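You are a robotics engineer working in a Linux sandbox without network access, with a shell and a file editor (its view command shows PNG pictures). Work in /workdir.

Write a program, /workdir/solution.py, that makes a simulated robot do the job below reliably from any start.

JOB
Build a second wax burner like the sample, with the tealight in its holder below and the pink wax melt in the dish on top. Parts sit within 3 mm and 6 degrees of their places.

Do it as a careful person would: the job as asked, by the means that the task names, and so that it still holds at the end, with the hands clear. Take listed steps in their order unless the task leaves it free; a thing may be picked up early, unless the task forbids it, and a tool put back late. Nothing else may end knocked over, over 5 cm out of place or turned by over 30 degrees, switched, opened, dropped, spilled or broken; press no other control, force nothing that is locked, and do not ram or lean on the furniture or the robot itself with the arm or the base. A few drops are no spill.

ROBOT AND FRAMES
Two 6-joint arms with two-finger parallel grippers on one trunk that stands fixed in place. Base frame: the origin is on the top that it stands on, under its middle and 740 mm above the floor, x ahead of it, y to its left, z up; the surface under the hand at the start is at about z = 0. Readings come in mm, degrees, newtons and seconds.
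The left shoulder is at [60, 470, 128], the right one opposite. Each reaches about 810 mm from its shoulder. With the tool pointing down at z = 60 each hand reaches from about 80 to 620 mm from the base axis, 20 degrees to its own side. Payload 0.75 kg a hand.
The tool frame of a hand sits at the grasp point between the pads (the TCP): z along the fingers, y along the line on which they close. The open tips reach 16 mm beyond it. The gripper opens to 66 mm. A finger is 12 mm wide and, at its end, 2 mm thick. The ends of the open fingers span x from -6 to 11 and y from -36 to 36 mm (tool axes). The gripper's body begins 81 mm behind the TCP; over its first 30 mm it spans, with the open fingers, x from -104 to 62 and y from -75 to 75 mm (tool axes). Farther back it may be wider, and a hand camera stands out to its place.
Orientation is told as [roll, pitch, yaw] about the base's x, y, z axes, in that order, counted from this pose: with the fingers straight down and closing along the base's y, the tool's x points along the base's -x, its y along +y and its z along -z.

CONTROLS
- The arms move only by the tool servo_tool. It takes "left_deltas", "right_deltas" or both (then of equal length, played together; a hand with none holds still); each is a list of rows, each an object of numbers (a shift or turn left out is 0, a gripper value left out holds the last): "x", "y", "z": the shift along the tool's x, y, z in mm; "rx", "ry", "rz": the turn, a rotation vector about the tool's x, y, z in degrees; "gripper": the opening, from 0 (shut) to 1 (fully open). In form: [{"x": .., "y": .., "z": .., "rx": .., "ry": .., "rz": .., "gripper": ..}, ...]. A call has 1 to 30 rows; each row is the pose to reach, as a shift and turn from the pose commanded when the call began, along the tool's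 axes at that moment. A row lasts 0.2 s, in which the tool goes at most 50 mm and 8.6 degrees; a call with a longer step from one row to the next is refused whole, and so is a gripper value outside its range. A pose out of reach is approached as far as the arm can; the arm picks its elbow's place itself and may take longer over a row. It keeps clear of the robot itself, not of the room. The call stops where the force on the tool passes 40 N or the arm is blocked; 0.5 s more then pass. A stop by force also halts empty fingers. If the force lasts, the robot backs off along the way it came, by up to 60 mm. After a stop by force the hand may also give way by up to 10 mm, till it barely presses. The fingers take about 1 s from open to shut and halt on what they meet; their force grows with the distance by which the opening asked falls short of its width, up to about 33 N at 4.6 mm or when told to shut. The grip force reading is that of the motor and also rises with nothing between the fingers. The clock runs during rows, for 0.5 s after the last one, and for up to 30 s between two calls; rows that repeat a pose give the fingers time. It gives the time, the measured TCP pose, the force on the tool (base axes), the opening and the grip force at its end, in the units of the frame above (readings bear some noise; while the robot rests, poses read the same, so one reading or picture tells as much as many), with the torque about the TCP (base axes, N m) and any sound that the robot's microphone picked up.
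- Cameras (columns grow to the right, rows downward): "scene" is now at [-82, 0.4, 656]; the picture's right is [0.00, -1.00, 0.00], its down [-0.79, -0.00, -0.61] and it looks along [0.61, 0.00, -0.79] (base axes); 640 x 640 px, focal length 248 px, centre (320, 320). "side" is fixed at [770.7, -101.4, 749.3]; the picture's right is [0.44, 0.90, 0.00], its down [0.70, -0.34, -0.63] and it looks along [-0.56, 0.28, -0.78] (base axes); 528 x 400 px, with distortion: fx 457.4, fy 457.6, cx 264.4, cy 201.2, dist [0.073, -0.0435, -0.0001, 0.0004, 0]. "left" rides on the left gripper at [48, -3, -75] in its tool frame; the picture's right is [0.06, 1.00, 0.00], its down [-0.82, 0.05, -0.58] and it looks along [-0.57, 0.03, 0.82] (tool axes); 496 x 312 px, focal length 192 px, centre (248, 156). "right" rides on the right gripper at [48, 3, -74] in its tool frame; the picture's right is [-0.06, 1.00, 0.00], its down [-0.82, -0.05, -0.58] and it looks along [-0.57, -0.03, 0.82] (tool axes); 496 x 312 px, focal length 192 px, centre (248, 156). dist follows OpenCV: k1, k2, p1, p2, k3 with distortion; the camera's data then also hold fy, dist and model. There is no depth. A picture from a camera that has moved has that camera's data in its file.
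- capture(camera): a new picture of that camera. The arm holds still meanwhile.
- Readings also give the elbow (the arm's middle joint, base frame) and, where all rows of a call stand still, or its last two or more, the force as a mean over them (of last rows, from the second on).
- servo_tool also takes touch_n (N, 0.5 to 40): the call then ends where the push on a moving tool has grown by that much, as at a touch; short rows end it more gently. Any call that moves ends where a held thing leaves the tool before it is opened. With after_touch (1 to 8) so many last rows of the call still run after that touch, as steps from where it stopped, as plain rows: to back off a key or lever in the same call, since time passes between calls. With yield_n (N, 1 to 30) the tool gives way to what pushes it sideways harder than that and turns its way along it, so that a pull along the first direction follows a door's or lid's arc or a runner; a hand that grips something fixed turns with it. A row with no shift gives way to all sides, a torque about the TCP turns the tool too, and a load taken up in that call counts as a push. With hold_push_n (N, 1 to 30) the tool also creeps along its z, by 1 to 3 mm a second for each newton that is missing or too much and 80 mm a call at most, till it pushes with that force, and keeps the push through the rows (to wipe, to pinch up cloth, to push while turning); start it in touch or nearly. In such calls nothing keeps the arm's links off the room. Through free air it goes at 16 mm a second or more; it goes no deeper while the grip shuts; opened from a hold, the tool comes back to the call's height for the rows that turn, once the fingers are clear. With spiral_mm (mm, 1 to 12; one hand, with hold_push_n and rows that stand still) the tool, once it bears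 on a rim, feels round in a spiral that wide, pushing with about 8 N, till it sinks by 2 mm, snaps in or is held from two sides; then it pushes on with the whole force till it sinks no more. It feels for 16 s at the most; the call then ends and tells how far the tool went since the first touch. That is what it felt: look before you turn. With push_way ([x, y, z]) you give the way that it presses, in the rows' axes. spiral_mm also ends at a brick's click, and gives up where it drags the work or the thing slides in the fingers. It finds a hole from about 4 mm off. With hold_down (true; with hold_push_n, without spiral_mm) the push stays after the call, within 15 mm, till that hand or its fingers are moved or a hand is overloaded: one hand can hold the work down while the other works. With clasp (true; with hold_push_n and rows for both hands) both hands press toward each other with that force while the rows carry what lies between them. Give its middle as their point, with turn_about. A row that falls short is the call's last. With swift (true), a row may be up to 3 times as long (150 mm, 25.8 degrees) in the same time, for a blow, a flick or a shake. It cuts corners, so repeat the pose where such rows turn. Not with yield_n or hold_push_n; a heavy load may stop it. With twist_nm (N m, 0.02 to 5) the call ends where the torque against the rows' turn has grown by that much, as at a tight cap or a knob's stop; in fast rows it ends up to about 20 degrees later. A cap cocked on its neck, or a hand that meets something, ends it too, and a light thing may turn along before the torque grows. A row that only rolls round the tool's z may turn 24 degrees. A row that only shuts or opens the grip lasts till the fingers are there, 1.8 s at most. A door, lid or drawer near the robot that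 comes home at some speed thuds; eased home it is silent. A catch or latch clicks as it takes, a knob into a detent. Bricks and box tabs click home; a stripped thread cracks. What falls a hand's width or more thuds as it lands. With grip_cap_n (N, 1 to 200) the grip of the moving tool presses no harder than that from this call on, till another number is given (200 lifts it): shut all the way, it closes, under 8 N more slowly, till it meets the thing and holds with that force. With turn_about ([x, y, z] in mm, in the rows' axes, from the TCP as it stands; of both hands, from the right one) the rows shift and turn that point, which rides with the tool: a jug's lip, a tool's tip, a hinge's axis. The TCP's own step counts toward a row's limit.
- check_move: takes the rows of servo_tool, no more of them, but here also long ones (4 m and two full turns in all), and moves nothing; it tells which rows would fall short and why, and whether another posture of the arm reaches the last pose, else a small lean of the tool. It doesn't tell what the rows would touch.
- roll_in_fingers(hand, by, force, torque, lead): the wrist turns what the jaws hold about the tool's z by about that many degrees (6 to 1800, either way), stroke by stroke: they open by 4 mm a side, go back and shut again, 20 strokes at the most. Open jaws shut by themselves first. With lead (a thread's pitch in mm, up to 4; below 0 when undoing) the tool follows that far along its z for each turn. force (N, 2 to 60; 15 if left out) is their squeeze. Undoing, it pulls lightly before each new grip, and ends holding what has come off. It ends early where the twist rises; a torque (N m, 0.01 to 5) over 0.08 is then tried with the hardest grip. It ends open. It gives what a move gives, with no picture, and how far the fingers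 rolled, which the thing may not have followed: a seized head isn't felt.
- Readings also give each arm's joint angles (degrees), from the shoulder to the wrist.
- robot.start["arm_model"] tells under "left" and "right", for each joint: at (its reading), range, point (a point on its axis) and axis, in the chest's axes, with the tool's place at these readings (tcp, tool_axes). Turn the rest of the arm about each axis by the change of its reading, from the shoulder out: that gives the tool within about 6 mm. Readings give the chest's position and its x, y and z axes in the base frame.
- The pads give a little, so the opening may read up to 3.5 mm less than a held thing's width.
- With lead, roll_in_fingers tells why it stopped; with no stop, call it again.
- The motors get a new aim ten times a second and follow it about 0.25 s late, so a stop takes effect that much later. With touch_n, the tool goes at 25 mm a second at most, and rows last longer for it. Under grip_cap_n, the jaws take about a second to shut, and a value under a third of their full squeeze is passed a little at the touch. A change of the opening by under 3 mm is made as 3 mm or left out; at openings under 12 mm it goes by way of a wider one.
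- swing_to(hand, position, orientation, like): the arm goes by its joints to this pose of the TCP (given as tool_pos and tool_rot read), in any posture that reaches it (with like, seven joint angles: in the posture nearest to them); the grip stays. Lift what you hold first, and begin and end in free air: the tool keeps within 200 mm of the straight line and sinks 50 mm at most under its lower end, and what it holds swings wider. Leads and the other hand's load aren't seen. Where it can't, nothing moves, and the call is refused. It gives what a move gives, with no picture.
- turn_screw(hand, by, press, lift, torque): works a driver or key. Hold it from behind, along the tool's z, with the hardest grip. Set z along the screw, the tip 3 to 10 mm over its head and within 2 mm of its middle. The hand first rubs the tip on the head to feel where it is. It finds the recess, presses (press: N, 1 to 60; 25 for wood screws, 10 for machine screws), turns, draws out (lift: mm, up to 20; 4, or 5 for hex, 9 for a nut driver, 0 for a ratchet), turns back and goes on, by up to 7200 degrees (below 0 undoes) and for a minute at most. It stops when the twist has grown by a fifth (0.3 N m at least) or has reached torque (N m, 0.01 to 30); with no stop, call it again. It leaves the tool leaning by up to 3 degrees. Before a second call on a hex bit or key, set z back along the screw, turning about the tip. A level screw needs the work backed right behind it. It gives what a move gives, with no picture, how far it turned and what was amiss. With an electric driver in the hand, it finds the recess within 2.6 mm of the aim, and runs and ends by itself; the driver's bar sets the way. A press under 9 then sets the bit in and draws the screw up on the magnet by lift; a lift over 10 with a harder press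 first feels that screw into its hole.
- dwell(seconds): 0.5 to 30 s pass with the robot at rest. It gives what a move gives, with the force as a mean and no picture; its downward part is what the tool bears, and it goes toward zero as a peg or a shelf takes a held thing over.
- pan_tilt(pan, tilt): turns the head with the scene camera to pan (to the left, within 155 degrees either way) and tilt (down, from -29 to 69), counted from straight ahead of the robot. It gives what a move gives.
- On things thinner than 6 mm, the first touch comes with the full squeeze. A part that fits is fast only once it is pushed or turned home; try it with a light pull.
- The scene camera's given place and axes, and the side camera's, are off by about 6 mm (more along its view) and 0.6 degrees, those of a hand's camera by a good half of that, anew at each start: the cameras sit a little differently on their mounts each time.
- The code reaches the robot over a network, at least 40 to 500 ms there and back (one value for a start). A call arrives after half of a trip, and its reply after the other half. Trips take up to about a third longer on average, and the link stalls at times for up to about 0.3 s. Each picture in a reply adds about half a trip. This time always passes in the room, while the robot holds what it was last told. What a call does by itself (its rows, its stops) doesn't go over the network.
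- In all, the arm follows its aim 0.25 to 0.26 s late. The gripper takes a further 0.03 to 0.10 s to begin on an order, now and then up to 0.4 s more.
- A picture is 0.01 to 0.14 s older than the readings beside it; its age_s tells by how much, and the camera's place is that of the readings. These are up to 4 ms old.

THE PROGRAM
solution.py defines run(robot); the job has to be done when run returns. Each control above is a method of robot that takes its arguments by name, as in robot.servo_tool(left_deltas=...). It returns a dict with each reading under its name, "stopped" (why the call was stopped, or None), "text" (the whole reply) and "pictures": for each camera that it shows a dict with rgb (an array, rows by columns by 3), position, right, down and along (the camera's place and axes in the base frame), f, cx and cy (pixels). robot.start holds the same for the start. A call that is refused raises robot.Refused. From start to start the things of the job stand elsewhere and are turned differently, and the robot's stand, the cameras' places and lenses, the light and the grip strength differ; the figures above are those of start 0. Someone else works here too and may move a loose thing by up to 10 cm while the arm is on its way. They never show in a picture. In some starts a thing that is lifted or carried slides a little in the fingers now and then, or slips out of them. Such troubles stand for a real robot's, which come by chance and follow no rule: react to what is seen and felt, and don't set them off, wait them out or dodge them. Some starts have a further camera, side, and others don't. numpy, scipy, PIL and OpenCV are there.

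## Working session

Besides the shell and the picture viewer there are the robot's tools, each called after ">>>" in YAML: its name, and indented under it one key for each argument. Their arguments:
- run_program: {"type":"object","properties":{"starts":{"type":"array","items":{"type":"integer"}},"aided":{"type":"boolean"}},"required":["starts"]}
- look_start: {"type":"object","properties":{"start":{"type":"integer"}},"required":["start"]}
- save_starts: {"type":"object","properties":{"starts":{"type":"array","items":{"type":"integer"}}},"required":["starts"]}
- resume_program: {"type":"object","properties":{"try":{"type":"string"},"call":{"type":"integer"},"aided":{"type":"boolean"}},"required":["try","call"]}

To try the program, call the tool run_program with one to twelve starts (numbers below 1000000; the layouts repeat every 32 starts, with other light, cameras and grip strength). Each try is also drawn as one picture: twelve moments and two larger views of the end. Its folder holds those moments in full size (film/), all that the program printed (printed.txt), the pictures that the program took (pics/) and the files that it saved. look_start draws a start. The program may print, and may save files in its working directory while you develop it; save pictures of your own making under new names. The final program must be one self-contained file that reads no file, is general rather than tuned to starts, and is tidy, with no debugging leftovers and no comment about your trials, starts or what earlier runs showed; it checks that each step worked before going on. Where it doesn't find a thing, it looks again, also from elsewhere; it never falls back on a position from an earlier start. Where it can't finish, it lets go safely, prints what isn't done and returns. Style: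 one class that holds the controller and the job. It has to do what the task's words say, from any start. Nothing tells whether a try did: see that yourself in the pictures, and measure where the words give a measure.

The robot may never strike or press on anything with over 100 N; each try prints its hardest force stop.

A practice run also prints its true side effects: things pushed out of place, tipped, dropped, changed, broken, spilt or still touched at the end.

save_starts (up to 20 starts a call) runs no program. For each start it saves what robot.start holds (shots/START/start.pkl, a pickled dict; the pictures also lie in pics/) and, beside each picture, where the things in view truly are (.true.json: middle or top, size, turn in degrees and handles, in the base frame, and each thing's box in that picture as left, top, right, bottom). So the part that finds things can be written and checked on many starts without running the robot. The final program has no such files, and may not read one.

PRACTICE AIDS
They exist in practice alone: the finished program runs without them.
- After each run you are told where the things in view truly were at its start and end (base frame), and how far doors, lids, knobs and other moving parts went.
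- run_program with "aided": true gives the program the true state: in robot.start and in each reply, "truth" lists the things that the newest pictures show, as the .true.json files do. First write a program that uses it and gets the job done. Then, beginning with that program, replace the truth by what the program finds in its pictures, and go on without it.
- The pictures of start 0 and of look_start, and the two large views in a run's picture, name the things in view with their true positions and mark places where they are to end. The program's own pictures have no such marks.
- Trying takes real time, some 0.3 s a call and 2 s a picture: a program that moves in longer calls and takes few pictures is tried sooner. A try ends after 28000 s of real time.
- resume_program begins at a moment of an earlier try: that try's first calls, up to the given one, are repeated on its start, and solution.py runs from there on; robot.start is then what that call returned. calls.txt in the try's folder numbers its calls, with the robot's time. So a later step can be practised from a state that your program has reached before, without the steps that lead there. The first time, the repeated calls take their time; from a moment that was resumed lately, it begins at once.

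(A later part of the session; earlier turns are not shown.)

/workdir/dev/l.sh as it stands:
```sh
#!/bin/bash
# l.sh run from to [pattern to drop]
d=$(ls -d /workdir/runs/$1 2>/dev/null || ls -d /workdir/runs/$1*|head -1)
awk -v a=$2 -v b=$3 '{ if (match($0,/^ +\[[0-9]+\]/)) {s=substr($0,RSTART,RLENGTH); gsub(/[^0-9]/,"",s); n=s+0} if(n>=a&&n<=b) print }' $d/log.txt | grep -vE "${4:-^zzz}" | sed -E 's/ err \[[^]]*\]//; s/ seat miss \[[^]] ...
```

```bash
cd /workdir && ./dev/l.sh 048_start3 160 232 'line<settle|\] settle' | grep -v "look left" | cut -c1-170 | awk 'NR<22 || NR>46' | head -44; ./dev/l.sh 048_start3 352 363 'line<settle|\] settle' | cut -c1-170
```

```text
 [160] travel n=18 miss [-0.5 1.4 -2.2 0.2 -0.3 0.2] F [-0.2 0 -0.5] w 49.0
 ring at [-48.1 25. 30.3] ax(-20.5,-3.4) TRUE-est [-0.5 0 0.] tilt 22 base [0.4 0 0.]
 ring at [-48.1 25. 30.6] ax(-21.2,-3.8) TRUE-est [-0.4 0 -0.3] tilt 22 base [0.3 -0.1 0.]
 ring at [-48. 25. 30.6] ax(-21.5,-4.0) TRUE-est [-0.5 0.1 -0.2] tilt 22 base [0.1 0 0.]
 search ring True [-48. 25. 30.8] ax(-21.4,-4.1) 0.67/124 TRUE [-50.3 24.7 35.] tilt 22
 [167] grip 0 -> 27.8 force 33.0
 [168] pick n=7 miss [-0.2 0 1. 0 0.1 -0.] F [1.1 -1.5 -3.1] w 27.8
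 ring held [-3.9 40.6 -20.] ax(0.7,0.4) at [-48.1 25.3 62.9] ax(-21.7,-3.9) TRUE-est [-0.4 -0.2 -0.5] tilt 22 base [0.2 -0.1 0.]
== ring put 169 323.3
 [170] travel n=18 miss [-0.4 0.7 2.3 -0.3 0.3 -0.3] F [0.9 0.8 0.6] w 27.8
 ring held [-3.7 40.5 -20.] ax(0.7,0.3) at [0.2 37.9 136.7] ax(0.1,0.3) TRUE-est [-0.5 -0.8 -1.7] tilt 0 base [0.2 -0.1 0.]
 ring held [-3.7 40.5 -20.1] ax(0.9,0.3) at [0.3 39.6 121.7] ax(-0.1,-0.3) TRUE-est [-0.6 -1.5 -0.7] tilt 0 base [0. 0.1 0.]
 ring held [-3.7 40.5 -20.2] ax(0.8,0.1) at [1.1 38.1 122.7] ax(-0.2,0.3) TRUE-est [-0.3 -1. -0.7] tilt 0 base [0 -0.1 0.]
 [178] put n=7 miss [-3.1 -3.1 12.5 -1.5 1.3 -0.3] F [0.6 -0.5 17.4] w 27.9
 ring held [-3.9 40.3 -19.9] ax(0.3,0.4) at [-2.7 35.2 117.3] ax(1.9,1.7) TRUE-est [-0.4 -1.4 2.7] tilt 3 base [0.1 0.1 0.]
 [180] put n=2 miss [-0.1 -0.3 1.3 0 0 0.] F [0.9 -1. -1.8] w 27.9
 ring held [-3.7 40.5 -15.9] ax(3.3,-3.9) at [2. 39.1 122.2] ax(0.0,0.5) TRUE-est [-0.3 -0.9 -1.2] tilt 1 base [0.3 -1.1 0.]
 [183] put n=7 miss [-2.9 -4.3 14.5 -1.9 1.6 -0.] F [1.8 -0.7 19.1] w 28.1
 ring held [-3.7 40.6 -14.9] ax(6.0,-5.0) at [-2. 34.4 120.4] ax(-0.8,0.2) TRUE-est [0.2 -1.4 -1.4] tilt 0 base [-1. -1. 0.]
 [185] put n=2 miss [0.4 0.6 1.4 0.1 0.1 -0.1] F [0.1 0.2 -1.7] w 28.1
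 ring held [-3.7 40.6 -15.] ax(6.0,-4.9) at [-0.3 37.2 124.3] ax(0.3,0.1) TRUE-est [0.1 -1.1 -1.3] tilt 1 base [-0.7 -1.4 0.]
 ring held [-3.3 40.8 -12.7] ax(15.1,-7.8) at [-46.4 27.1 35.3] ax(-21.8,-4.5) TRUE-est [-0.1 -1.9 12.] tilt 9 base [-0.1 -0.5 0.]
 [227] put n=4 miss [0.7 -0.7 1.7 0 -0.5 0.] F [-1.9 1.6 8.8] w 28.7
 ring held [-3.3 40.8 -12.7] ax(15.1,-7.8) at [-46.8 24.6 30.2] ax(-21.8,-4.2) TRUE-est [-0.5 -1.5 13.1] tilt 14 base [0.2 -0.3 0.]
 [229] grip 37 -> 36.4 force 0.1
 [230] release n=4 miss [0.1 -0.1 -2.5 0.2 -0.1 -0.] F [0.3 -0.7 -1.5] w 36.7
 [231] withdraw n=4 miss [2.3 -1.3 -1.6 0.2 -0.2 0.2] F [-2.4 2. -0.5] w 36.7
 [232] withdraw n=5 miss [0.8 -1.2 -1.7 0 -0.1 0.1] F [0.1 0.9 -0.6] w 36.7
 [352] look left check_load tool [-43.2 50.9 132.4] w 28.2 corr [0. -0.2 0 0 0 0.] hits 228/260 base:1.00/19 ring:0.78/89 melt:0.80/56
 ring held [-1.7 40.4 -0.3] ax(11.1,-13.6) at [-8.5 32.8 122.5] ax(-0.2,0.4) TRUE-est [-0.5 0.5 -1.5] tilt 0 base [-1.1 0.1 0.]
 [353] put n=6 miss [-2.5 -3.9 10.2 -1.1 1.2 0.3] F [0.3 0.4 12.9] w 28.1
 [354] look left check_load tool [-45.6 46.9 129.3] w 28.1 corr [0. 0.1 -0.2 0 0 0.] hits 199/244 ring:0.76/90 melt:0.54/48
 ring held [-1.3 40.3 0.6] ax(12.2,-14.4) at [-10.6 29.2 119.7] ax(-0.1,0.4) TRUE-est [0. 0 -0.7] tilt 1 base [-1.4 -0.2 0.]
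 [355] put n=2 miss [0.2 0.1 2.3 -0.2 0.2 -0.3] F [0.9 0.2 -2.6] w 28.1
Trouble: the ring does not go in
== ring put 355 648.2
 [356] travel n=17 miss [-3.2 -5.7 15.3 -1.6 1.3 0.2] F [-0.1 -0.9 15.5] w 27.4
 [357] look left check_load tool [-51.8 54.9 78.8] w 27.4 corr [0.7 1.4 -1.9 -0.3 0.5 0.1] hits 208/285 leg 1:0.88/81 leg 2:0.65/31 ring:0.44/88
 ring held [-2.2 40.2 -1.5] ax(9.8,-12.5) at [-48.6 17.8 63.5] ax(-18.1,-7.5) TRUE-est [-3.3 -2.7 9.8] tilt 21 base [-0.1 0 2.]
 !! 358 stopped in row 6 (left hand): the force on the tool passed its limit at 40 N (the readings are from after the stop); the commanded pose is now the measured one []
Trouble: the left arm was stopped: stopped in row 6 (left hand): the force on the tool passed its limit at 40 N (the readings are from after the stop); the commanded pose
== ring put 358 656.0
 [359] travel n=3 miss [-4.7 -4.8 20.7 -2.6 1.7 -0.1] F [-0.7 -0.5 20.2] w 27.3
 [360] look left check_load tool [-56.9 55.5 82.8] w 27.3 corr [-0.6 0.4 -0.2 0 0 -0.] hits 202/254 leg 1:0.91/78 leg 2:0.67/24 ring:0.60/84
 ring held [-0.5 39.4 7.2] ax(11.9,-22.0) at [-53.1 17. 72.5] ax(-20.4,-4.0) TRUE-est [0.3 -1.4 1.8] tilt 22 base [-0.4 -0.6 2.]
 !! 361 stopped in row 3 (left hand): the force on the tool passed its limit at 52 N (the readings are from after the stop); the commanded pose is now the measured one []
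Trouble: the left arm was stopped: stopped in row 3 (left hand): the force on the tool passed its limit at 52 N (the readings are from after the stop); the commanded pose
== ring put 361 660.4
 [362] travel n=2 miss [-4.7 -4.6 20.6 -2.7 1.8 -0.2] F [2. -3.1 21.4] w 27.3
Trouble: the left arm was stopped: it did not get where it was sent
== ring put 362 662.3
 !! 363 stopped in row 4 (left hand): the force on the tool passed its limit at 46 N (the readings are from after the stop); the commanded pose is now the measured one []
 [363] travel n=2 miss [-4.1 -5.2 21. -2.5 2. -0.] F [0.4 -0.2 4.5] w 27.3
Trouble: the left arm was stopped: stopped in row 4 (left hand): the force on the tool passed its limit at 46 N (the readings are from after the stop); the commanded pose
== ring put 363 664.0
```

```bash
cd /workdir && cp -r src src_v9 && ls && wc -l src/*.py && cat build.sh
```

```text
__pycache__
build.sh
dev
mont.py
pics
runs
shots
solution.py
src
src_v1
src_v2
src_v3
src_v4
src_v5
src_v6
src_v7
src_v8
src_v9
start0
summ.py
  323 src/a_shapes.py
  377 src/b_vision.py
  149 src/c_arm.py
  231 src/d_job.py
  770 src/e_job.py
 1850 total
#!/bin/bash
cd /workdir
cat src/a_shapes.py src/b_vision.py src/c_arm.py src/d_job.py src/e_job.py > dev/main.py
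if [ "$1" = final ]; then cp dev/main.py solution.py; else cat dev/main.py dev/show.py dev/harness.py $1 > solution.py; fi
python3 -m py_compile solution.py && wc -l solution.py
```

```bash
cd /workdir && cat src/d_job.py src/e_job.py
```

```text
# ---------------------------------------------------------------- the job

# Doubt about a part's pose (three shifts, three turns) in different situations.
AT_REST = np.array([0.8, 0.8, 0, 0, 0, 0.6])
ROUGH = np.array([5, 5, 0, 0, 0, 6])
LEANING = np.array([1.5, 1.5, 0.5, 2.5, 2.5, 0.1])
UPRIGHT = np.array([0.3, 0.3, 0, 0.4, 0.4, 0])
SEATED = np.array([0.3, 0.3, 0, 0, 0, 0.1])
IN_SEAT = np.array([1.2, 1.2, 0.3, 0.3, 0.3, 1])
LET_GO = np.array([2, 2, 1.5, 2.5, 2.5, 2])
IN_HAND = np.array([1.2, 0.6, 1, 0.7, 1, 1])
SLID = np.array([4, 1, 4, 2, 10, 3])
MOST_STEPS = 16


class BurnerBuilder:
    """Controls both arms and builds the burner part by part."""

    def __init__(self, robot):
        self.robot = robot
        self.arms = [make_arm(name, robot.start) for name in ('left', 'right')]
        self.room, self.overview = np.eye(4), None
        self.take_readings(robot.start)
        for arm in self.arms:
            camera = camera_pose(robot.start['pictures'][arm.name])
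            arm.mount = inverse(chain(arm, arm.joints)[0]) @ camera
        self.board = thing('board', BOARD, frame())
        sample = [(BASE, (0, 0, 0)), (RING, (0, 0, 98)), (DISH, (0, 0, 96)), (MELT, (0, 0, 100))]
        sample += [(HOLDER, (0, 0, 13)), (TEALIGHT, (0, 0, 17))]
        sample += [(LEG, (*hole, HOLE_FLOOR)) for hole in HOLES]
        self.sample = [thing('sample', form, frame(np.add(SAMPLE_AT, at))) for form, at in sample]

        self.base = base = self.part('base', BASE, at=BASE_AT)
        base.built, base.spread = True, np.zeros(6)
        holder = self.part('holder', HOLDER, base, (0, 0, 13), depth=5, span=48, tips=(7, 11))
        tealight = self.part('tealight', TEALIGHT, holder, (0, 0, 4), depth=14, span=38,
                             tips=(8, 10.5), squeeze=18)
        legs = [self.part(f'leg {index + 1}', LEG, base, (*hole, HOLE_FLOOR), at, depth=12, span=13,
                          tips=(57, 78), spread=UPRIGHT)
                for index, (hole, at) in enumerate(zip(HOLES, LEGS_AT[::-1]))]
        ring = self.part('ring', RING, base, (0, 0, 98), RING_AT, depth=11, span=28.7,
                         tips=(-3, 2), dip=20, fuss=1.5, after=[tealight, *legs])
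        dish = self.part('dish', DISH, ring, (0, 0, -2), depth=12, span=58, tips=(14.5,))
        melt = self.part('melt', MELT, dish, (0, 0, 4), depth=22, span=38, tips=(11.5,),
                         squeeze=6, dip=1, fuss=3)
        self.parts = [holder, tealight, *legs, ring, dish, melt]

    @staticmethod
    def part(name, form, host=None, seat=(0, 0, 0), at=None, **traits):
        """A part that goes depth deep into its seat on host, after certain others. The fingers
        take it where it is span wide, with squeeze, their tips at one of the heights in tips.
        They may dip that far below the seat's rim. Fuss is the cost of leaning the hand there."""
        part = thing(name, form, at and frame(at), AT_REST)
        vars(part).update(host=host, seat=frame(seat), after=[], squeeze=200, dip=-1, fuss=0,
                          sighted=at is not None, not_at=[], steps=0, source=None, goal=None,
                          grasp=None, hold=None, failed=[], on_edge=False)
        vars(part).update(traits)
        return part

    # ------------------------------------------------------------ moving

    def take_readings(self, reply):
        """Takes the joint angles from the tool's pose, which reads finer than they do."""
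        for arm in self.arms:
            pose = frame(reply[arm.name + '_tool_pos'])
            angles = reply[arm.name + '_tool_rot']
            pose[:3, :3] = Rotation.from_euler('xyz', angles, degrees=True).as_matrix()
            coarse = np.array(reply[arm.name + '_joint angles'])[JOINTS]
            fine = solve(arm, self.room @ pose @ DOWN, coarse, as_read=True)
            arm.joints = coarse if fine is None or np.abs(fine - coarse).max() > 2 else fine
            arm.width = reply[arm.name + '_width']

    def send(self, arm, orders, width=None, **options):
        """Plays joint orders as tool rows. Returns why the robot stopped early, or None."""
        for first in range(0, len(orders), 30):
            origin = inverse(chain(arm, arm.order)[0])
            rows = []
            for order in orders[first:first + 30]:
                step = gap(np.eye(4), origin @ chain(arm, order)[0])
                rows.append(dict(zip(('x', 'y', 'z', 'rx', 'ry', 'rz'), step.tolist())))
                if width is not None:
                    rows[-1]['gripper'] = float(np.clip(width / OPEN, 0, 1))
            reply = self.robot.servo_tool(**{arm.name + '_deltas': rows}, **options)
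            self.take_readings(reply)
            arm.order, stopped = order, reply['stopped']
            lag = gap(chain(arm, arm.joints)[0], chain(arm, order)[0])
            if length(lag[:3]) > 35 or np.abs(order - arm.joints).max() > 10:
                stopped = stopped or 'it did not get where it was sent'
            if stopped or 'out of reach' in reply['text']:
                arm.order = arm.joints + arm.slack[:, 0]
                arm.slack_doubt[:, 0, 0] += 1
            if stopped:
                return stopped
        return None

    def follow(self, arm, path, width=None, free=True):
        """Moves through joint angles, ordering each joint beyond its aim by the lag that
        friction gives it. After a move through free air that lag is learned anew, and it is
        taken back out of the order so that the joints do not creep on."""
        start, last, order = arm.joints, arm.joints, arm.order
        heading, orders = np.zeros(6), []
        for joints in path:
            moving = np.abs(joints - last) > 0.05
            heading = np.where(moving, np.sign(joints - last), heading)
            last = np.where(moving, joints, last)
            aim = joints + arm.slack[:, 0] + arm.slack[:, 1] * heading
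            stride = gap(chain(arm, order)[0], chain(arm, aim)[0])
            pieces = int(max(length(stride[:3]) / 46, length(stride[3:]) / 8)) + 1
            orders += list(np.linspace(order, aim, pieces + 1)[1:])
            order = aim
        arm.parked = False
        stopped = self.send(arm, [*orders, order, order - free * arm.slack[:, 1] * heading], width)
        self.feel_load(arm)
        if stopped:
            raise RuntimeError(f'the {arm.name} arm was stopped: {stopped}')
        for index in np.flatnonzero(heading * free):
            doubt, probe = arm.slack_doubt[index], np.array([1, heading[index]])
            doubt[0, 0] += 0.03 ** 2 + (0.004 * np.abs(arm.joints - start).sum()) ** 2
            gain = doubt @ probe / (probe @ doubt @ probe + SCATTER[index] ** 2)
            arm.slack[index] += gain * (order[index] - arm.joints[index] - probe @ arm.slack[index])
            doubt -= np.outer(gain, probe @ doubt)

    def line(self, arm, target, stride=12, width=None, free=True):
        """Moves the tool straight to target, stride mm a row, and ends gently."""
        start = tool_at(arm)
        step = gap(start, target)
        rows = int(max(length(step[:3]) / stride, length(step[3:]) / 4)) + 1
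        path = [arm.joints]
        for share in np.r_[np.arange(1, rows), rows - 0.3, rows] / rows:
            path.append(solve(arm, nudge(start, step * share), path[-1]))
            if path[-1] is None:
                raise RuntimeError(f'the {arm.name} arm does not reach')
        self.follow(arm, path[1:], width, free)

    def settle(self, arm, target, tolerance, point=PAD, tries=3):
        """Goes to target and corrects till this point of the tool is near enough."""
        for _ in range(tries):
            self.line(arm, target)
            miss = carry(tool_at(arm), point) - carry(target, point)
            if length(miss * [1, 1, 0.5]) < tolerance:
                break

    def grip(self, arm, width, squeeze=200):
        """Sets the opening while the arm holds still."""
        self.send(arm, [arm.order] * (5 if width < 1 else 2), width, grip_cap_n=squeeze)

    def obstacles(self, without=()):
        clouds = [FURNITURE, carry(self.room, HEAD_POST)]
        clouds += [ARM_FOOT + shoulder_of(arm) * [1, 1, 0] for arm in self.arms]
        for body in [self.base, *self.sample, *self.parts]:
            if body.pose is not None and not body.held and not any(body is b for b in without):
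                clouds.append(carry(body.pose, skin(body.shape.tubes)))
        return np.vstack(clouds)

    @staticmethod
    def room_round(arm, tool, cloud):
        """Least distance from the hand and its load to the cloud and the ground."""
        least = hand_clearance(tool, arm.width, cloud)
        if arm.load is not None:
            least = min(least, clearance(arm.load.shape, tool @ arm.load.pose, cloud))
        return min(least, height_over_ground(hand_corners(tool, arm.width)))

    @staticmethod
    def lifted(arm, joints, height):
        """The posture raised to height, drawn toward the shoulder as far as that needs."""
        tool = tool_at(arm, joints)
        if tool[2, 3] >= height:
            return joints
        inward = unit((shoulder_of(arm) - tool[:3, 3]) * [1, 1, 0])
        for pull in range(0, 160, 20):
            found = solve(arm, frame(inward * pull + UP * (height - tool[2, 3])) @ tool, joints)
            if found is not None and found[2] > 26 and found[4] > 5:
                return found
        return joints

    @staticmethod
    def sweep(arm, stations):
        """Joint angles along the stations, spaced for brisk rows with soft starts and ends."""
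        times = [0.0]
        for start, end in zip(stations, stations[1:]):
            poses = [chain(arm, joints)[0] for joints in np.linspace(start, end, 5)]
            steps = np.array([gap(a, b) for a, b in zip(poses, poses[1:])])
            rows = np.maximum(length(steps[:, :3]) / 22, length(steps[:, 3:]) / 4.8).sum()
            times.append(times[-1] + rows + 1e-6)
        share = np.linspace(0, 1, int(times[-1]) + 3)[1:]
        eased = times[-1] * share ** 2 * (3 - 2 * share)
        return np.array([np.interp(eased, times, joint) for joint in np.transpose(stations)]).T

    def travel(self, arm, target, width=None, onward=None):
        """Goes to target or a little above it, since the arm may sag over a long way.
        It arrives in the posture that leads on to the pose onward."""
        self.clear_view(arm)
        seed = solve(arm, target if onward is None else onward)
        sag = min(0.06 * length((target - tool_at(arm))[:2, 3]), 15)
        higher, goal = (solve(arm, raised(target, rise), seed) for rise in (sag, 0))
        self.pass_over(arm, higher if strain(arm, higher) < np.inf else goal, width)

    def pass_over(self, arm, goal, width=None, lowest=0):
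        """Goes to the posture goal by the lowest way that keeps clear of everything."""
        if goal is None:
            raise RuntimeError(f'the {arm.name} arm does not reach')
        cloud, target = self.obstacles(), tool_at(arm, goal)
        ends = [self.room_round(arm, tool, cloud) for tool in (tool_at(arm), target)]
        best = None
        for height in np.unique(np.maximum([0, 90, 115, 140, 165, 190, 215, 240, 270], lowest)):
            path = self.sweep(arm, [arm.joints, self.lifted(arm, arm.joints, height),
                                    self.lifted(arm, goal, height), goal])
            spare = 99
            for joints in path:
                tool = tool_at(arm, joints)
                wanted = min(25, *(room - 3 + 0.15 * length((tool - end)[:2, 3])
                                   for room, end in zip(ends, (tool_at(arm), target))))
                spare = min(spare, self.room_round(arm, tool, cloud) - wanted)
            if best is None or spare > best[0]:
                best = spare, path
            if spare >= 0:
                break
        self.follow(arm, best[1], width)

    def clear_view(self, but=None):
        for arm in self.arms:
            if arm is not but and not arm.parked:
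                self.park(arm)

    def park(self, arm):
        """Takes a hand out to its own side, clear of the work and of the head's view."""
        shoulder = carry(inverse(self.room), shoulder_of(arm))
        aside = self.room @ frame((shoulder[0] + 270, shoulder[1], 260)) @ DOWN
        self.pass_over(arm, solve(arm, aside), lowest=190)
        arm.parked = True

    # ------------------------------------------------------------ seeing

    def picture(self, camera):
        return self.robot.capture(camera=camera)['pictures'][camera]

    def scenery(self, arm=None):
        """The bodies whose edges are fitted, and those that only hide things."""
        known = [part for part in (self.base, *self.parts) if part.pose is not None
                 and (not part.held or arm is not None and part is arm.load)]
        return ([self.board, *self.sample[:3], *(part for part in known if part.sighted)],
                [*self.sample[3:], *(part for part in known if not part.sighted)])

    def survey(self):
        """Takes the hands out of the way and finds the board and the loose parts."""
        for arm in self.arms:
            self.follow(arm, self.sweep(arm, [arm.joints, self.lifted(arm, arm.joints, 260)]), OPEN)
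            self.park(arm)
        self.find_board()
        for part in sorted(self.parts, key=lambda part: -part.shape.radius):
            if part.pose is None:
                self.search(self.overview, part, thorough=False)

    def find_board(self):
        """Finds the board with the head camera and makes its frame the working frame."""
        for pan in (None, 0, 30, -30):
            if pan is not None:
                self.robot.pan_tilt(pan=pan, tilt=55)
            picture = self.picture('scene')
            boards = board_guesses(make_view(picture, camera_pose(picture), np.eye(4), None))
            views = [self.head_view(picture, inverse(board)) for board in boards]
            view = max(views, key=lambda view: view.hits, default=None)
            if views and view.hits > max(200, 0.5 * view.samples):
                midway = frame(eye_of(view) / 2)
                board = camera_pose(picture) @ inverse(view.tool)
                level = aligned(board @ midway, UP) @ inverse(midway)
                room = inverse(raised(level, -level[2, 3]))
                for arm in self.arms:
                    arm.root = room @ inverse(self.room) @ arm.root
                    arm.error_doubt += arm.calibrated * np.diag(0.4 * ERROR_SPREAD) ** 2
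                self.room, self.overview = room, view
                return
        raise RuntimeError('the kit board was not found')

    def head_view(self, picture, room):
        doubt = np.diag(np.square([12, 12, 10, 0.8, 0.8, 1.2]))
        view = make_view(picture, room @ camera_pose(picture), np.eye(4), doubt)
        return fit(view, *self.scenery())[0]

    def calibrate(self, arm):
        """Before an arm's first task: finds where its camera sits from the outline of the
< truncated lines 282-687 >
...pitch, [part.span + 8], cloud,
                              depth - fall + self.leeway(part), turning=10 * (part.shape is RING))

    def plan(self, part, start, spot=None):
        """The cheapest way for one arm to take a part from start to its seat (or to spot)."""
        cloud, best = self.obstacles([part]), Record(cost=np.inf, spot=spot)
        beside = self.obstacles([part, part.host if spot is None else None])
        toppled = tilt_of(start) > 50
        starts = [start]
        if part.shape is LEG and toppled:
            starts.append(start @ frame(UP * LEG.height, (0, 180, 0)))
        holds = self.holds(part, toppled, spot)
        for (cost, lean, hold), arm, start in product(holds, self.arms, starts):
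            cost += part.fuss * abs(lean) * (spot is None)
            cost += 15 * part.failed.count((arm.name, lean))
            if cost < best.cost:
                extra, tool = self.best_turn(arm, start, hold, part.shape.pitch,
                                             self.openings(part, start), cloud,
                                             part.depth + self.leeway(part) + 5)
                cost += extra
            if cost < best.cost:
                cost += self.delivery(arm, part, inverse(start) @ tool, spot, beside)[0]
            if cost < best.cost:
                vars(best).update(cost=cost, arm=arm, tool=tool, lean=lean, start=start)
        return best

    def free_spots(self, part, first):
        """Bare, flat places with room all round, where arm first and the one nearest to the
        base reach with ease. Only the table between the board and the robot is trusted.
        A leg is to lie there in line with the arm; what is on edge is to lean till it topples."""
        form = part.shape
        cloud, radius = self.obstacles([part]), max(form.radius, 0.4 * form.height)
        spots = ground_grid((-340, -260), (600, 540), 20.0, 0.0).reshape(-1, 3)
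        spots[:, 2] = ground_under(spots)
        spots = spots[(np.abs(spots[:, 1]) < BOARD_HALF[1])
                      | (spots[:, 1] * (self.room[1, 3] - spots[:, 1]) > 0)]
        cost = 0.3 * length(spots - self.base.pose[:3, 3])
        for arm in (first, self.nearest_arm(self.base)):
            cost += np.maximum(np.abs(length((spots - shoulder_of(arm))[:, :2]) - 350) - 100, 0)
        heights = cloud[:, 2]
        margin = np.where(heights > BOARD_TOP + 1, 30, 10) + np.clip(heights / 2 - 15, 0, 60)
        taken = []
        for spot in spots[np.argsort(cost)]:
            if ((length((cloud - spot)[:, :2]) - margin).min() > radius
                    and all(length(spot - other) > 45 for other in taken)
                    and (spot[2] > 0 or bare(self.overview, spot, radius + 25))):
                taken.append(spot)
                outward = unit((spot - shoulder_of(first)) * [1, 1, 0])
                if form is LEG:
                    lying = aligned(frame(spot + UP * form.radius), outward)
                    yield lying @ frame(-UP * form.height / 2)
                elif part.on_edge:
                    yield aligned(frame(spot + UP * form.tubes[0][1] / 2 ** 0.5), outward + UP)
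                else:
                    yield frame(spot)
                if len(taken) == 8:
                    return

    def nearest_arm(self, part):
        return min(self.arms, key=lambda arm: length(shoulder_of(arm) - part.pose[:3, 3]))

    def choose(self, part):
        """The plan for a part's next move: to its seat, or to a spot where a better hold or
        the other arm can take it. Its cost is infinite where there is none."""
        direct = self.plan(part, part.pose)
        if direct.cost > (55 if part.shape is not LEG else 150):
            for spot in self.free_spots(part, self.nearest_arm(part)):
                first = self.plan(part, part.pose, spot)
                if first.cost < direct.cost - 10 and (
                        part.on_edge or self.plan(part, spot).cost < direct.cost - 20):
                    return first
        return direct

    # ------------------------------------------------------------ handling

    @staticmethod
    def snapped(part, pose, goal):
        """The goal, turned about its axis to be nearest to pose as far as the part allows."""
        turn, pitch = gap(goal, aligned(pose, goal[:3, 2]))[3:] @ goal[:3, 2], part.shape.pitch
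        return goal @ frame(turn=(0, 0, pitch * round(turn / pitch) if pitch else turn))

    def pick(self, plan, part):
        """Takes a part and lifts it clear."""
        arm, part.pose, part.hold = plan.arm, plan.start, (plan.arm.name, plan.lean)

        def aim(distance):
            turned = self.snapped(part, plan.start, part.pose)
            return backed(turned @ inverse(plan.start) @ plan.tool, distance)

        above, opening = self.overhang(part), self.openings(part, part.pose)[0]
        self.travel(arm, aim(above + 22), opening, plan.tool)
        try:
            for distance in (above, 0, 0):
                view = self.look(arm)
                if not self.shows([part], 0.7) or part.shape is MELT and part.spread is LET_GO:
                    self.refind(view, part)
                elif self.seated(part):
                    self.classify(part)
                moved = gap(plan.tool, aim(0))
                if length(moved[:3]) > 10 or length(moved[3:]) > 10 or part.built:
                    raise RuntimeError(f'the {part.name} lies otherwise than was thought')
                if length(gap(tool_at(arm), aim(distance))[:3]) > 1.8:
                    self.settle(arm, aim(distance), 1.3)
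            self.grip(arm, 0, part.squeeze)
            if not -5 < arm.width - part.span < 2.5:
                part.failed.append(part.hold)
                self.grip(arm, opening)
                self.lose(part)
                raise RuntimeError(f'the fingers missed the {part.name}')
        except RuntimeError:
            self.line(arm, backed(plan.tool, above + 22))
            raise
        tool = tool_at(arm)
        centred = gap(tool, aim(0))[:3] @ tool[:3, 1] * tool[:3, 1]
        part.source, part.goal = part.pose, plan.spot
        part.pose = part.grasp = inverse(tool) @ frame(-centred) @ part.pose
        part.held, part.spread, arm.load = True, IN_HAND, part
        self.line(arm, raised(tool, part.depth + self.leeway(part) + 5), 6, free=False)
        self.check_load(arm)

    @staticmethod
    def overhang(part):
        """How far the hand has to draw back for its tips to be clear of a part."""
        return part.shape.height - part.tips[0] + 10

    @staticmethod
    def leeway(part):
        """The room that is left under a held part: enough for it to slide to the fingertips."""
        return max(part.shape.height - part.tips[0], 15)

    def feel_load(self, arm):
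        """Notices by the opening where a load has left the fingers."""
        part = arm.load
        if part is not None and arm.width < part.span - 7:
            part.pose, part.held, arm.load = tool_at(arm) @ part.pose, False, None
            self.lose(part)
            self.withdraw(arm, 30)
            raise RuntimeError(f'the {part.name} slipped out of the fingers')

    def check_load(self, arm):
        """Looks at what the hand holds, and finds it anew if it has slid in the fingers."""
        part = arm.load
        view = self.look(arm)
        guesses = []
        if part.shape is LEG and slide_of(view, part) > 7:
            guesses.append((part.pose @ frame(-UP * slide_of(view, part)), 0))
        if part.match < 0.88 or length((part.pose - part.grasp)[:3, 3]) > 2:
            guesses += [(frame(PAD, (0, turn, 0)) @ frame(-PAD) @ part.pose, lead)
                        for turn, lead in ((0, 0.04), (18, 0.12), (-18, 0.12))]
        steady, guess = copy(view), copy(part)
        steady.doubt, guess.spread = np.zeros((6, 6)), SLID
        for guess.pose, lead in guesses:
            found = fit(steady, [guess])[1][0]
            if found.seen >= 20 and found.match > max(part.match + lead, 0.7):
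                part.pose, part.grasp, part.match = found.pose, found.pose, found.match
        self.audit(view)

    @staticmethod
    def ready(part):
        return all(other.built for other in (part.host, *part.after))

    def put(self, arm):
        """Brings the load to its seat, else to a free spot, else back; sets it down, lets go."""
        part = arm.load
        goals = [part.goal] * (part.goal is not None or self.ready(part))
        for spot in chained(goals, self.free_spots(part, arm)):
            cloud = self.obstacles([part.host if spot is None else None])
            tool = self.delivery(arm, part, inverse(part.pose), spot, cloud)[1]
            if tool is not None:
                break
        else:
            spot, tool = part.source, part.source @ inverse(part.pose)

        def goal():
            return self.seat_of(part) if spot is None else spot

        def aim(height, aside):
            turned = self.snapped(part, tool_at(arm) @ part.pose, goal())
            return frame(aside + UP * height) @ turned @ inverse(part.pose)

        def offset():
            return (tool_at(arm) @ part.pose - goal())[:3, 3]

        def line_up(height, aside):
            for _ in range(4):
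                self.settle(arm, aim(height, aside), 1.0, part.pose[:3, 3])
                self.check_load(arm)
                if length((offset() - aside)[:2]) < (1.1 if spot is None else 3):
                    break

        depth, fall = self.entry(part, inverse(part.pose), spot)
        self.travel(arm, raised(tool, depth - fall + self.leeway(part)), onward=tool)
        self.check_load(arm)
        # An arm that presses down gives way outward, so it aims a little short.
        outward = unit((tool[:3, 3] - shoulder_of(arm)) * [1, 1, 0])
        for aside in np.outer(np.r_[0, -0.9, 0.5, 1.7, -2, 0, 3.5] - 0.5 * (fall == 0), outward):
            line_up(depth + 4, aside)
            depth, fall = self.entry(part, inverse(part.pose), spot)
            self.line(arm, aim(fall if fall else -2, aside), 3, free=False)
            self.check_load(arm)
            if spot is not None or offset()[2] < fall + 0.55 * (depth - fall):
                break
            self.line(arm, raised(tool_at(arm), depth + 6 - offset()[2]), 5, free=False)
        else:
            part.failed.append(part.hold)
            part.goal = next(self.free_spots(part, arm), part.source)
            raise RuntimeError(f'the {part.name} does not go in')
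        if spot is None and part.shape is MELT and length(offset()[:2]) > 1.1:
            line_up(fall, aside)
        self.release(arm, self.snapped(part, tool_at(arm) @ part.pose, goal()), fall)
        self.judge(arm, part)

    def release(self, arm, expected, fall):
        """Opens the fingers and draws back. Over a fall they open only a little, to guide it."""
        part = arm.load
        part.pose, part.held, part.spread, arm.load = expected, False, LET_GO, None
        guiding = arm.width + (3 if part.shape is MELT else 5)
        self.grip(arm, min(OPEN, guiding if fall else part.span + 8))
        self.line(arm, raised(tool_at(arm), 10), 5, free=False)
        self.withdraw(arm, self.overhang(part) + 10)

    def withdraw(self, arm, distance):
        """Draws the hand back, and up till the fingers have room to open wide."""
        tool, cloud = backed(tool_at(arm), distance), self.obstacles()
        self.line(arm, tool)
        for rise in range(0, 80, 10):
            if hand_clearance(raised(tool, rise), OPEN, cloud) > 6:
                if rise:
                    self.line(arm, raised(tool, rise))
                self.grip(arm, OPEN)
                return

    def judge(self, arm, part):
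        """Looks at how a part has come to lie, and notes whether it is in its seat."""
        view = self.look(arm)
        self.refind(view, part)
        self.audit(view)

    # ------------------------------------------------------------ the order of work

    def locate(self, part):
        """Takes a step toward knowing where a part is. Returns False if none is needed."""
        if part.sighted:
            return False
        part.steps += 1
        if part.pose is None:
            self.find(part)
        else:
            self.sight(part)
        return True

    def advance(self):
        """Takes the next step of the work. Returns False where none is left."""
        if not self.base.sighted:
            return self.base.steps < MOST_STEPS and self.locate(self.base)
        for arm in self.arms:
            if arm.load is not None:
                arm.load.steps += 1
                if arm.load.steps > MOST_STEPS:
                    arm.load.goal = arm.load.source
                if arm.load.steps > MOST_STEPS + 3:
                    return False
                self.put(arm)
                return True
        due = [part for part in self.parts
               if not part.built and part.steps < MOST_STEPS and self.ready(part)]
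        for part in due:
            if self.locate(part):
                return True
            plan = self.choose(part)
            if plan.cost < np.inf:
                part.steps += 1
                if plan.arm.calibrated:
                    self.pick(plan, part)
                else:
                    self.calibrate(plan.arm)
                return True
        # What no hand can take may have been seen wrongly, so it gets another look.
        for part in due:
            part.sighted, part.steps = False, part.steps + MOST_STEPS // 4
        return bool(due)

    def let_go(self, arm):
        """Lowers what a hand still holds till it touches down, and opens the fingers."""
        tool = tool_at(arm)
        down = tool[:3, :3].T @ -UP * (tool[2, 3] + 10)
        rows = [dict(zip('xyz', (down * share).tolist())) for share in np.linspace(0, 1, 31)[1:]]
        self.take_readings(self.robot.servo_tool(**{arm.name + '_deltas': rows}, touch_n=8))
        arm.order = arm.joints
        self.release(arm, tool_at(arm) @ arm.load.pose, 0)

    def attempt(self, step, *arguments):
        """Takes a step and returns what it does. Trouble is reported, and gives None."""
        try:
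            return step(*arguments)
        except (RuntimeError, np.linalg.LinAlgError, self.robot.Refused) as trouble:
            print(f'Trouble: {trouble}')
            return None

    def run(self):
        self.attempt(self.survey)
        for _ in range(MOST_STEPS * len(self.parts)):
            if self.overview is None or self.attempt(self.advance) is False:
                break
        for arm in self.arms:
            if arm.load is not None:
                self.attempt(self.let_go, arm)
            if not arm.parked:
                self.attempt(self.park, arm)
        missing = [part.name for part in self.parts if not part.built]
        print('Not done: ' + ', '.join(missing) if missing else 'The burner is built.')


def run(robot):
    BurnerBuilder(robot).run()
```

```bash
cd /workdir && sed -n 1,235p src/e_job.py
```

```text
    # ------------------------------------------------------------ seeing

    def picture(self, camera):
        return self.robot.capture(camera=camera)['pictures'][camera]

    def scenery(self, arm=None):
        """The bodies whose edges are fitted, and those that only hide things."""
        known = [part for part in (self.base, *self.parts) if part.pose is not None
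                 and (not part.held or arm is not None and part is arm.load)]
        return ([self.board, *self.sample[:3], *(part for part in known if part.sighted)],
                [*self.sample[3:], *(part for part in known if not part.sighted)])

    def survey(self):
        """Takes the hands out of the way and finds the board and the loose parts."""
        for arm in self.arms:
            self.follow(arm, self.sweep(arm, [arm.joints, self.lifted(arm, arm.joints, 260)]), OPEN)
            self.park(arm)
        self.find_board()
        for part in sorted(self.parts, key=lambda part: -part.shape.radius):
            if part.pose is None:
                self.search(self.overview, part, thorough=False)

    def find_board(self):
        """Finds the board with the head camera and makes its frame the working frame."""
        for pan in (None, 0, 30, -30):
            if pan is not None:
                self.robot.pan_tilt(pan=pan, tilt=55)
            picture = self.picture('scene')
            boards = board_guesses(make_view(picture, camera_pose(picture), np.eye(4), None))
            views = [self.head_view(picture, inverse(board)) for board in boards]
            view = max(views, key=lambda view: view.hits, default=None)
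            if views and view.hits > max(200, 0.5 * view.samples):
                midway = frame(eye_of(view) / 2)
                board = camera_pose(picture) @ inverse(view.tool)
                level = aligned(board @ midway, UP) @ inverse(midway)
                room = inverse(raised(level, -level[2, 3]))
                for arm in self.arms:
                    arm.root = room @ inverse(self.room) @ arm.root
                    arm.error_doubt += arm.calibrated * np.diag(0.4 * ERROR_SPREAD) ** 2
                self.room, self.overview = room, view
                return
        raise RuntimeError('the kit board was not found')

    def head_view(self, picture, room):
        doubt = np.diag(np.square([12, 12, 10, 0.8, 0.8, 1.2]))
        view = make_view(picture, room @ camera_pose(picture), np.eye(4), doubt)
        return fit(view, *self.scenery())[0]

    def calibrate(self, arm):
        """Before an arm's first task: finds where its camera sits from the outline of the
        fingers, then its readings' error and its colour cast from above the board."""
        outward = (self.base.pose[:3, 3] - shoulder_of(arm)) * [1, 1, 0]
        yaw = np.degrees(np.arctan2(outward[1], outward[0]))
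        spot = shoulder_of(arm) * [1, 1, 0] + unit(outward) * min(length(outward), 440) + UP * 190
        self.travel(arm, frame(spot, (0, 0, yaw)) @ DOWN, OPEN)
        steps = [mount_error(self.robot.start['pictures'][arm.name], arm.mount,
                             self.robot.start[arm.name + '_width'])]
        for width in (40, OPEN):
            self.grip(arm, width)
            steps.append(mount_error(self.picture(arm.name), arm.mount, arm.width))
        arm.mount, arm.calibrated = nudge(arm.mount, np.median(steps, 0)), True
        arm.cast = colour_cast(self.look(arm))

    def look(self, arm):
        """Takes a picture with the hand and corrects the hand's pose and the parts' by it."""
        read, jacobian = chain(arm, arm.joints)
        since = gap(chain(arm, arm.seen_at)[0], read)
        kept = np.ones(len(ERROR_SPREAD))
        kept[-6:] = np.exp(-(length(since[:3]) + 3 * length(since[3:]) + 5) / 120)
        fresh = ERROR_SPREAD ** 2 * (1 - kept ** 2 + 0.003 * (1 - kept[-1]))
        arm.error, arm.seen_at = arm.error * kept, arm.joints
        arm.error_doubt = arm.error_doubt * np.outer(kept, kept) + np.diag(fresh)
        mapping = error_map(read, jacobian)
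        doubt = mapping @ arm.error_doubt @ mapping.T
        bodies, screens = self.scenery(arm)
        if arm.load is not None:
            arm.load.pose = arm.load.grasp
        picture = self.picture(arm.name)
        start = make_view(picture, tool_at(arm), arm.mount, doubt, arm.width, arm.cast)
        view, fitted = best_fit(start, bodies, screens)
        if view.hits > max(25, 0.3 * view.samples):
            gain = arm.error_doubt @ mapping.T @ np.linalg.inv(doubt)
            arm.error = arm.error + gain @ (gap(read, view.tool) - mapping @ arm.error)
            arm.error_doubt = arm.error_doubt - gain @ (doubt - view.doubt) @ gain.T
        view.tool = tool_at(arm)
        for body, found in zip(bodies, fitted):
            body.match, body.seen = found.match, found.seen
        whole = self.shows([body for body in bodies if body.built])
        for body, found in zip(bodies, fitted):
            if body.spread is not None and (whole if body.built else self.shows([body])):
                body.pose = rested(body.shape, found.pose) if body.spread is LEANING else found.pose
                body.swell = found.swell
        return view

    @staticmethod
    def shows(bodies, share=0.55):
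        """Whether the last picture showed these bodies where they are thought to be."""
        seen = sum(body.seen for body in bodies)
        return seen >= 20 and sum(body.seen * body.match for body in bodies) > share * seen

    # Each of the next four yields poses to try for a part, with their doubt and a bias.

    def likely_poses(self, view, part):
        """Where it was, in its seat if it was near there, or, for a leg, in any empty hole.
        A melt that meets the dish's rim as it falls tumbles onto its edge."""
        last = part.source if part.pose is None else part.pose
        if view.width is None or last is None:
            return
        if part.host is not None and part.host.built:
            seat = self.seat_of(part)
            if length((last - seat)[:2, 3]) < 50:
                yield seat, IN_SEAT * (2 if part.shape is MELT else 1), 0.04
                yield seat, LET_GO, -0.02
                if part.shape is MELT:
                    for bearing, spin in product(range(0, 360, 20), (0, 15)):
                        turn = tipped(82, bearing) @ frame(-UP * MELT.height / 2, UP * spin)
                        yield frame(seat[:3, 3] + UP * (MELT.radius - 1)) @ turn, 2.5 * IN_SEAT, 0
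        if part.pose is not None and part.sighted:
            yield part.pose, LET_GO, -0.03
        if part.shape is LEG:
            legs = [leg for leg in self.parts if leg.shape is LEG]
            taken = [leg.pose for leg in legs if leg is not part and leg.pose is not None]
            for hole in (*map(frame, LEGS_AT), *map(self.seat_of, legs)):
                if all(length((hole - pose)[:3, 3]) > 10 for pose in taken):
                    yield hole, IN_SEAT, 0

    def resting_poses(self, view, part):
        """Flat on the table or the board, or leaning over the board's edge."""
        eye, form = eye_of(view), part.shape
        foot = form.tubes[0][1]
        for point, turn in product(self.patches(view, part), unlike_turns(form)):
            def on_ray(height):
                return eye + (point - eye) * (height - eye[2]) / (point[2] - eye[2])

            beyond, outward = board_edge(point)
            for level in [0] * int(beyond > 0) + [BOARD_TOP] * int(beyond < 12):
                yield frame(on_ray(level + form.height) - UP * form.height, turn), ROUGH, 0
            if -12 < beyond < foot + 10 and view.width is not None:
                for lean in np.radians([13, 21, 29]):
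                    axis = UP * np.cos(lean) + outward * np.sin(lean)
                    top = on_ray(foot * np.sin(lean) + form.height * axis[2])
                    pose = aligned(frame(top - axis * form.height, turn), axis)
                    yield pose, ROUGH + LEANING, -0.01

    def fallen_poses(self, view, part):
        """On top of other things, tilted, or on its side. The holder cannot rest high up:
        what shines like it there is a leg."""
        form, eye, cloud = part.shape, eye_of(view), self.obstacles([part])
        if form is RING and part.grasp is not None and view.width is not None:
            yield from self.poses_on_legs()
        if form is LEG:
            ways = [(point, turn) for point, turn in rods(view, self.others(part))
                    if self.unchecked(view, part, point)]
        else:
            tilts = (15, 35) if form is RING else (20, 40, 65, 90)
            turns = [frame(), *(tipped(*way) for way in product(tilts, range(0, 360, 45)))]
            spins = [frame(turn=spin) for spin in unlike_turns(form)]
            points = self.patches(view, part)[:3] if view.width is not None and part.host else []
            ways = [(point, turn @ spin) for point, turn, spin in product(points, turns, spins)]
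        for point, turn in ways:
            level = tilt_of(turn) < 1 or form is LEG and abs(tilt_of(turn) - 90) < 1
            spread = ROUGH + (IN_SEAT if level else 2 * LET_GO)
            pose = come_to_rest(form, turn, eye, point, cloud)
            if form is not HOLDER or pose[2, 3] < 65:
                yield pose, spread, -0.02 if level else -0.08

    def poses_on_legs(self):
        """A ring that falls onto the legs stays on their tips, leans against two of them,
        or drops round one and lies aslant on the holder."""
        tips = ground_grid((-30, -30), (61, 61), 15.0, HOLE_FLOOR + LEG.height).reshape(-1, 3)
        aslant = [(30, frame((48, 0, 52), (0, 65, 0))), (90, frame((54, 0, 25), (0, 22, 0)))]
        for spin in unlike_turns(RING):
            for spot in tips:
                yield self.base.pose @ frame(spot, spin), ROUGH + IN_SEAT, 0
            for (bearing, middle), turn in product(aslant, (0, 120, 240)):
                middle = self.base.pose @ frame(turn=UP * (bearing + turn)) @ middle
                yield middle @ frame(-UP * RING.height / 2, spin), 2 * LET_GO, 0

    def patches(self, view, part):
        """Where a part's colour shows. The white of the loose dish is not the tealight's."""
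        points, eye = [] if part.shape is LEG else blobs(view, part.shape, 5), eye_of(view)
        for body in self.others(part):
            if part.shape is TEALIGHT and body.name == 'dish' and not body.built:
                way = middle_of(DISH, body.pose) - eye
                points = [point for point in points
                          if length(np.cross(way, unit(point - eye))) > DISH.radius]
        return [point for point in points if self.unchecked(view, part, point)]

    def unchecked(self, view, part, point):
        """Whether a place may hold the part. What shows far off at a grazing angle may lie
        beyond the table, and the head offers no place that a hand found empty."""
        empty = part.not_at if view.width is None else []
        to_eye = eye_of(view) - point
        return (length((point - self.room[:3, 3])[:2]) > 70
                and length(to_eye[:2]) < 150 + 2 * to_eye[2]
                and all(length((point - spot)[:2]) > 25 for spot in empty))

    def others(self, part):
        """The bodies that may hide a part or be mistaken for it."""
        return [body for body in sum(self.scenery(), [])
                if body is not part and not (part is self.base and body.built)]

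    def search(self, view, part, thorough=True):
        """Looks for a part anywhere in a view. Returns whether it was found.
        What has not been lifted yet cannot have fallen onto something else."""
        others, near = self.others(part), view.width is not None
        untouched = part.grasp is None and part.shape is not LEG
        colour = silhouette_share if part.shape is MELT and near and not untouched else colour_share
        best, best_score = None, 0.5 if not near else 0.71 if thorough else 0.85
        samples = len(outline(part.shape, np.full(3, 200)))
        steady = copy(view)
        steady.doubt = np.zeros((6, 6))
        for poses in (self.likely_poses, self.resting_poses, self.fallen_poses)[:2 + thorough]:
            for pose, spread, score in poses(view, part):
                found = fit(steady, [thing(part.name, part.shape, pose, spread)], others)[1][0]
                grounded, fallen = poses == self.resting_poses, poses == self.fallen_poses
                apart_from = others if grounded or fallen and untouched else self.sample
                if any(self.overlap(found, other) for other in apart_from):
                    continue
                if grounded and (tilt_of(found.pose) > 7) == (spread is ROUGH):
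                    continue
                score += (0.65 * found.match * min(1, found.seen / (0.55 * samples))
                          + 0.35 * colour(view, found, others)
                          - max(board_edge(found.pose[:3, 3])[0] - 130, 0) / 1000)
                if grounded:
                    score -= 0.03 * near * misfit(part.shape, found.pose)
                elif score > best_score and fallen:
                    score -= 0.04 * unrest(part.shape, found.pose, self.obstacles([part]))
                if score > best_score:
                    best, best_score = found, score
            if best_score > (0.96 if part.shape is LEG else 0.85):
                break
        if best is not None:
            part.pose, part.match, part.seen = best.pose, best.match, best.seen
            part.sighted = near and length(best.pose[:3, 3] - eye_of(view)) < 340
```

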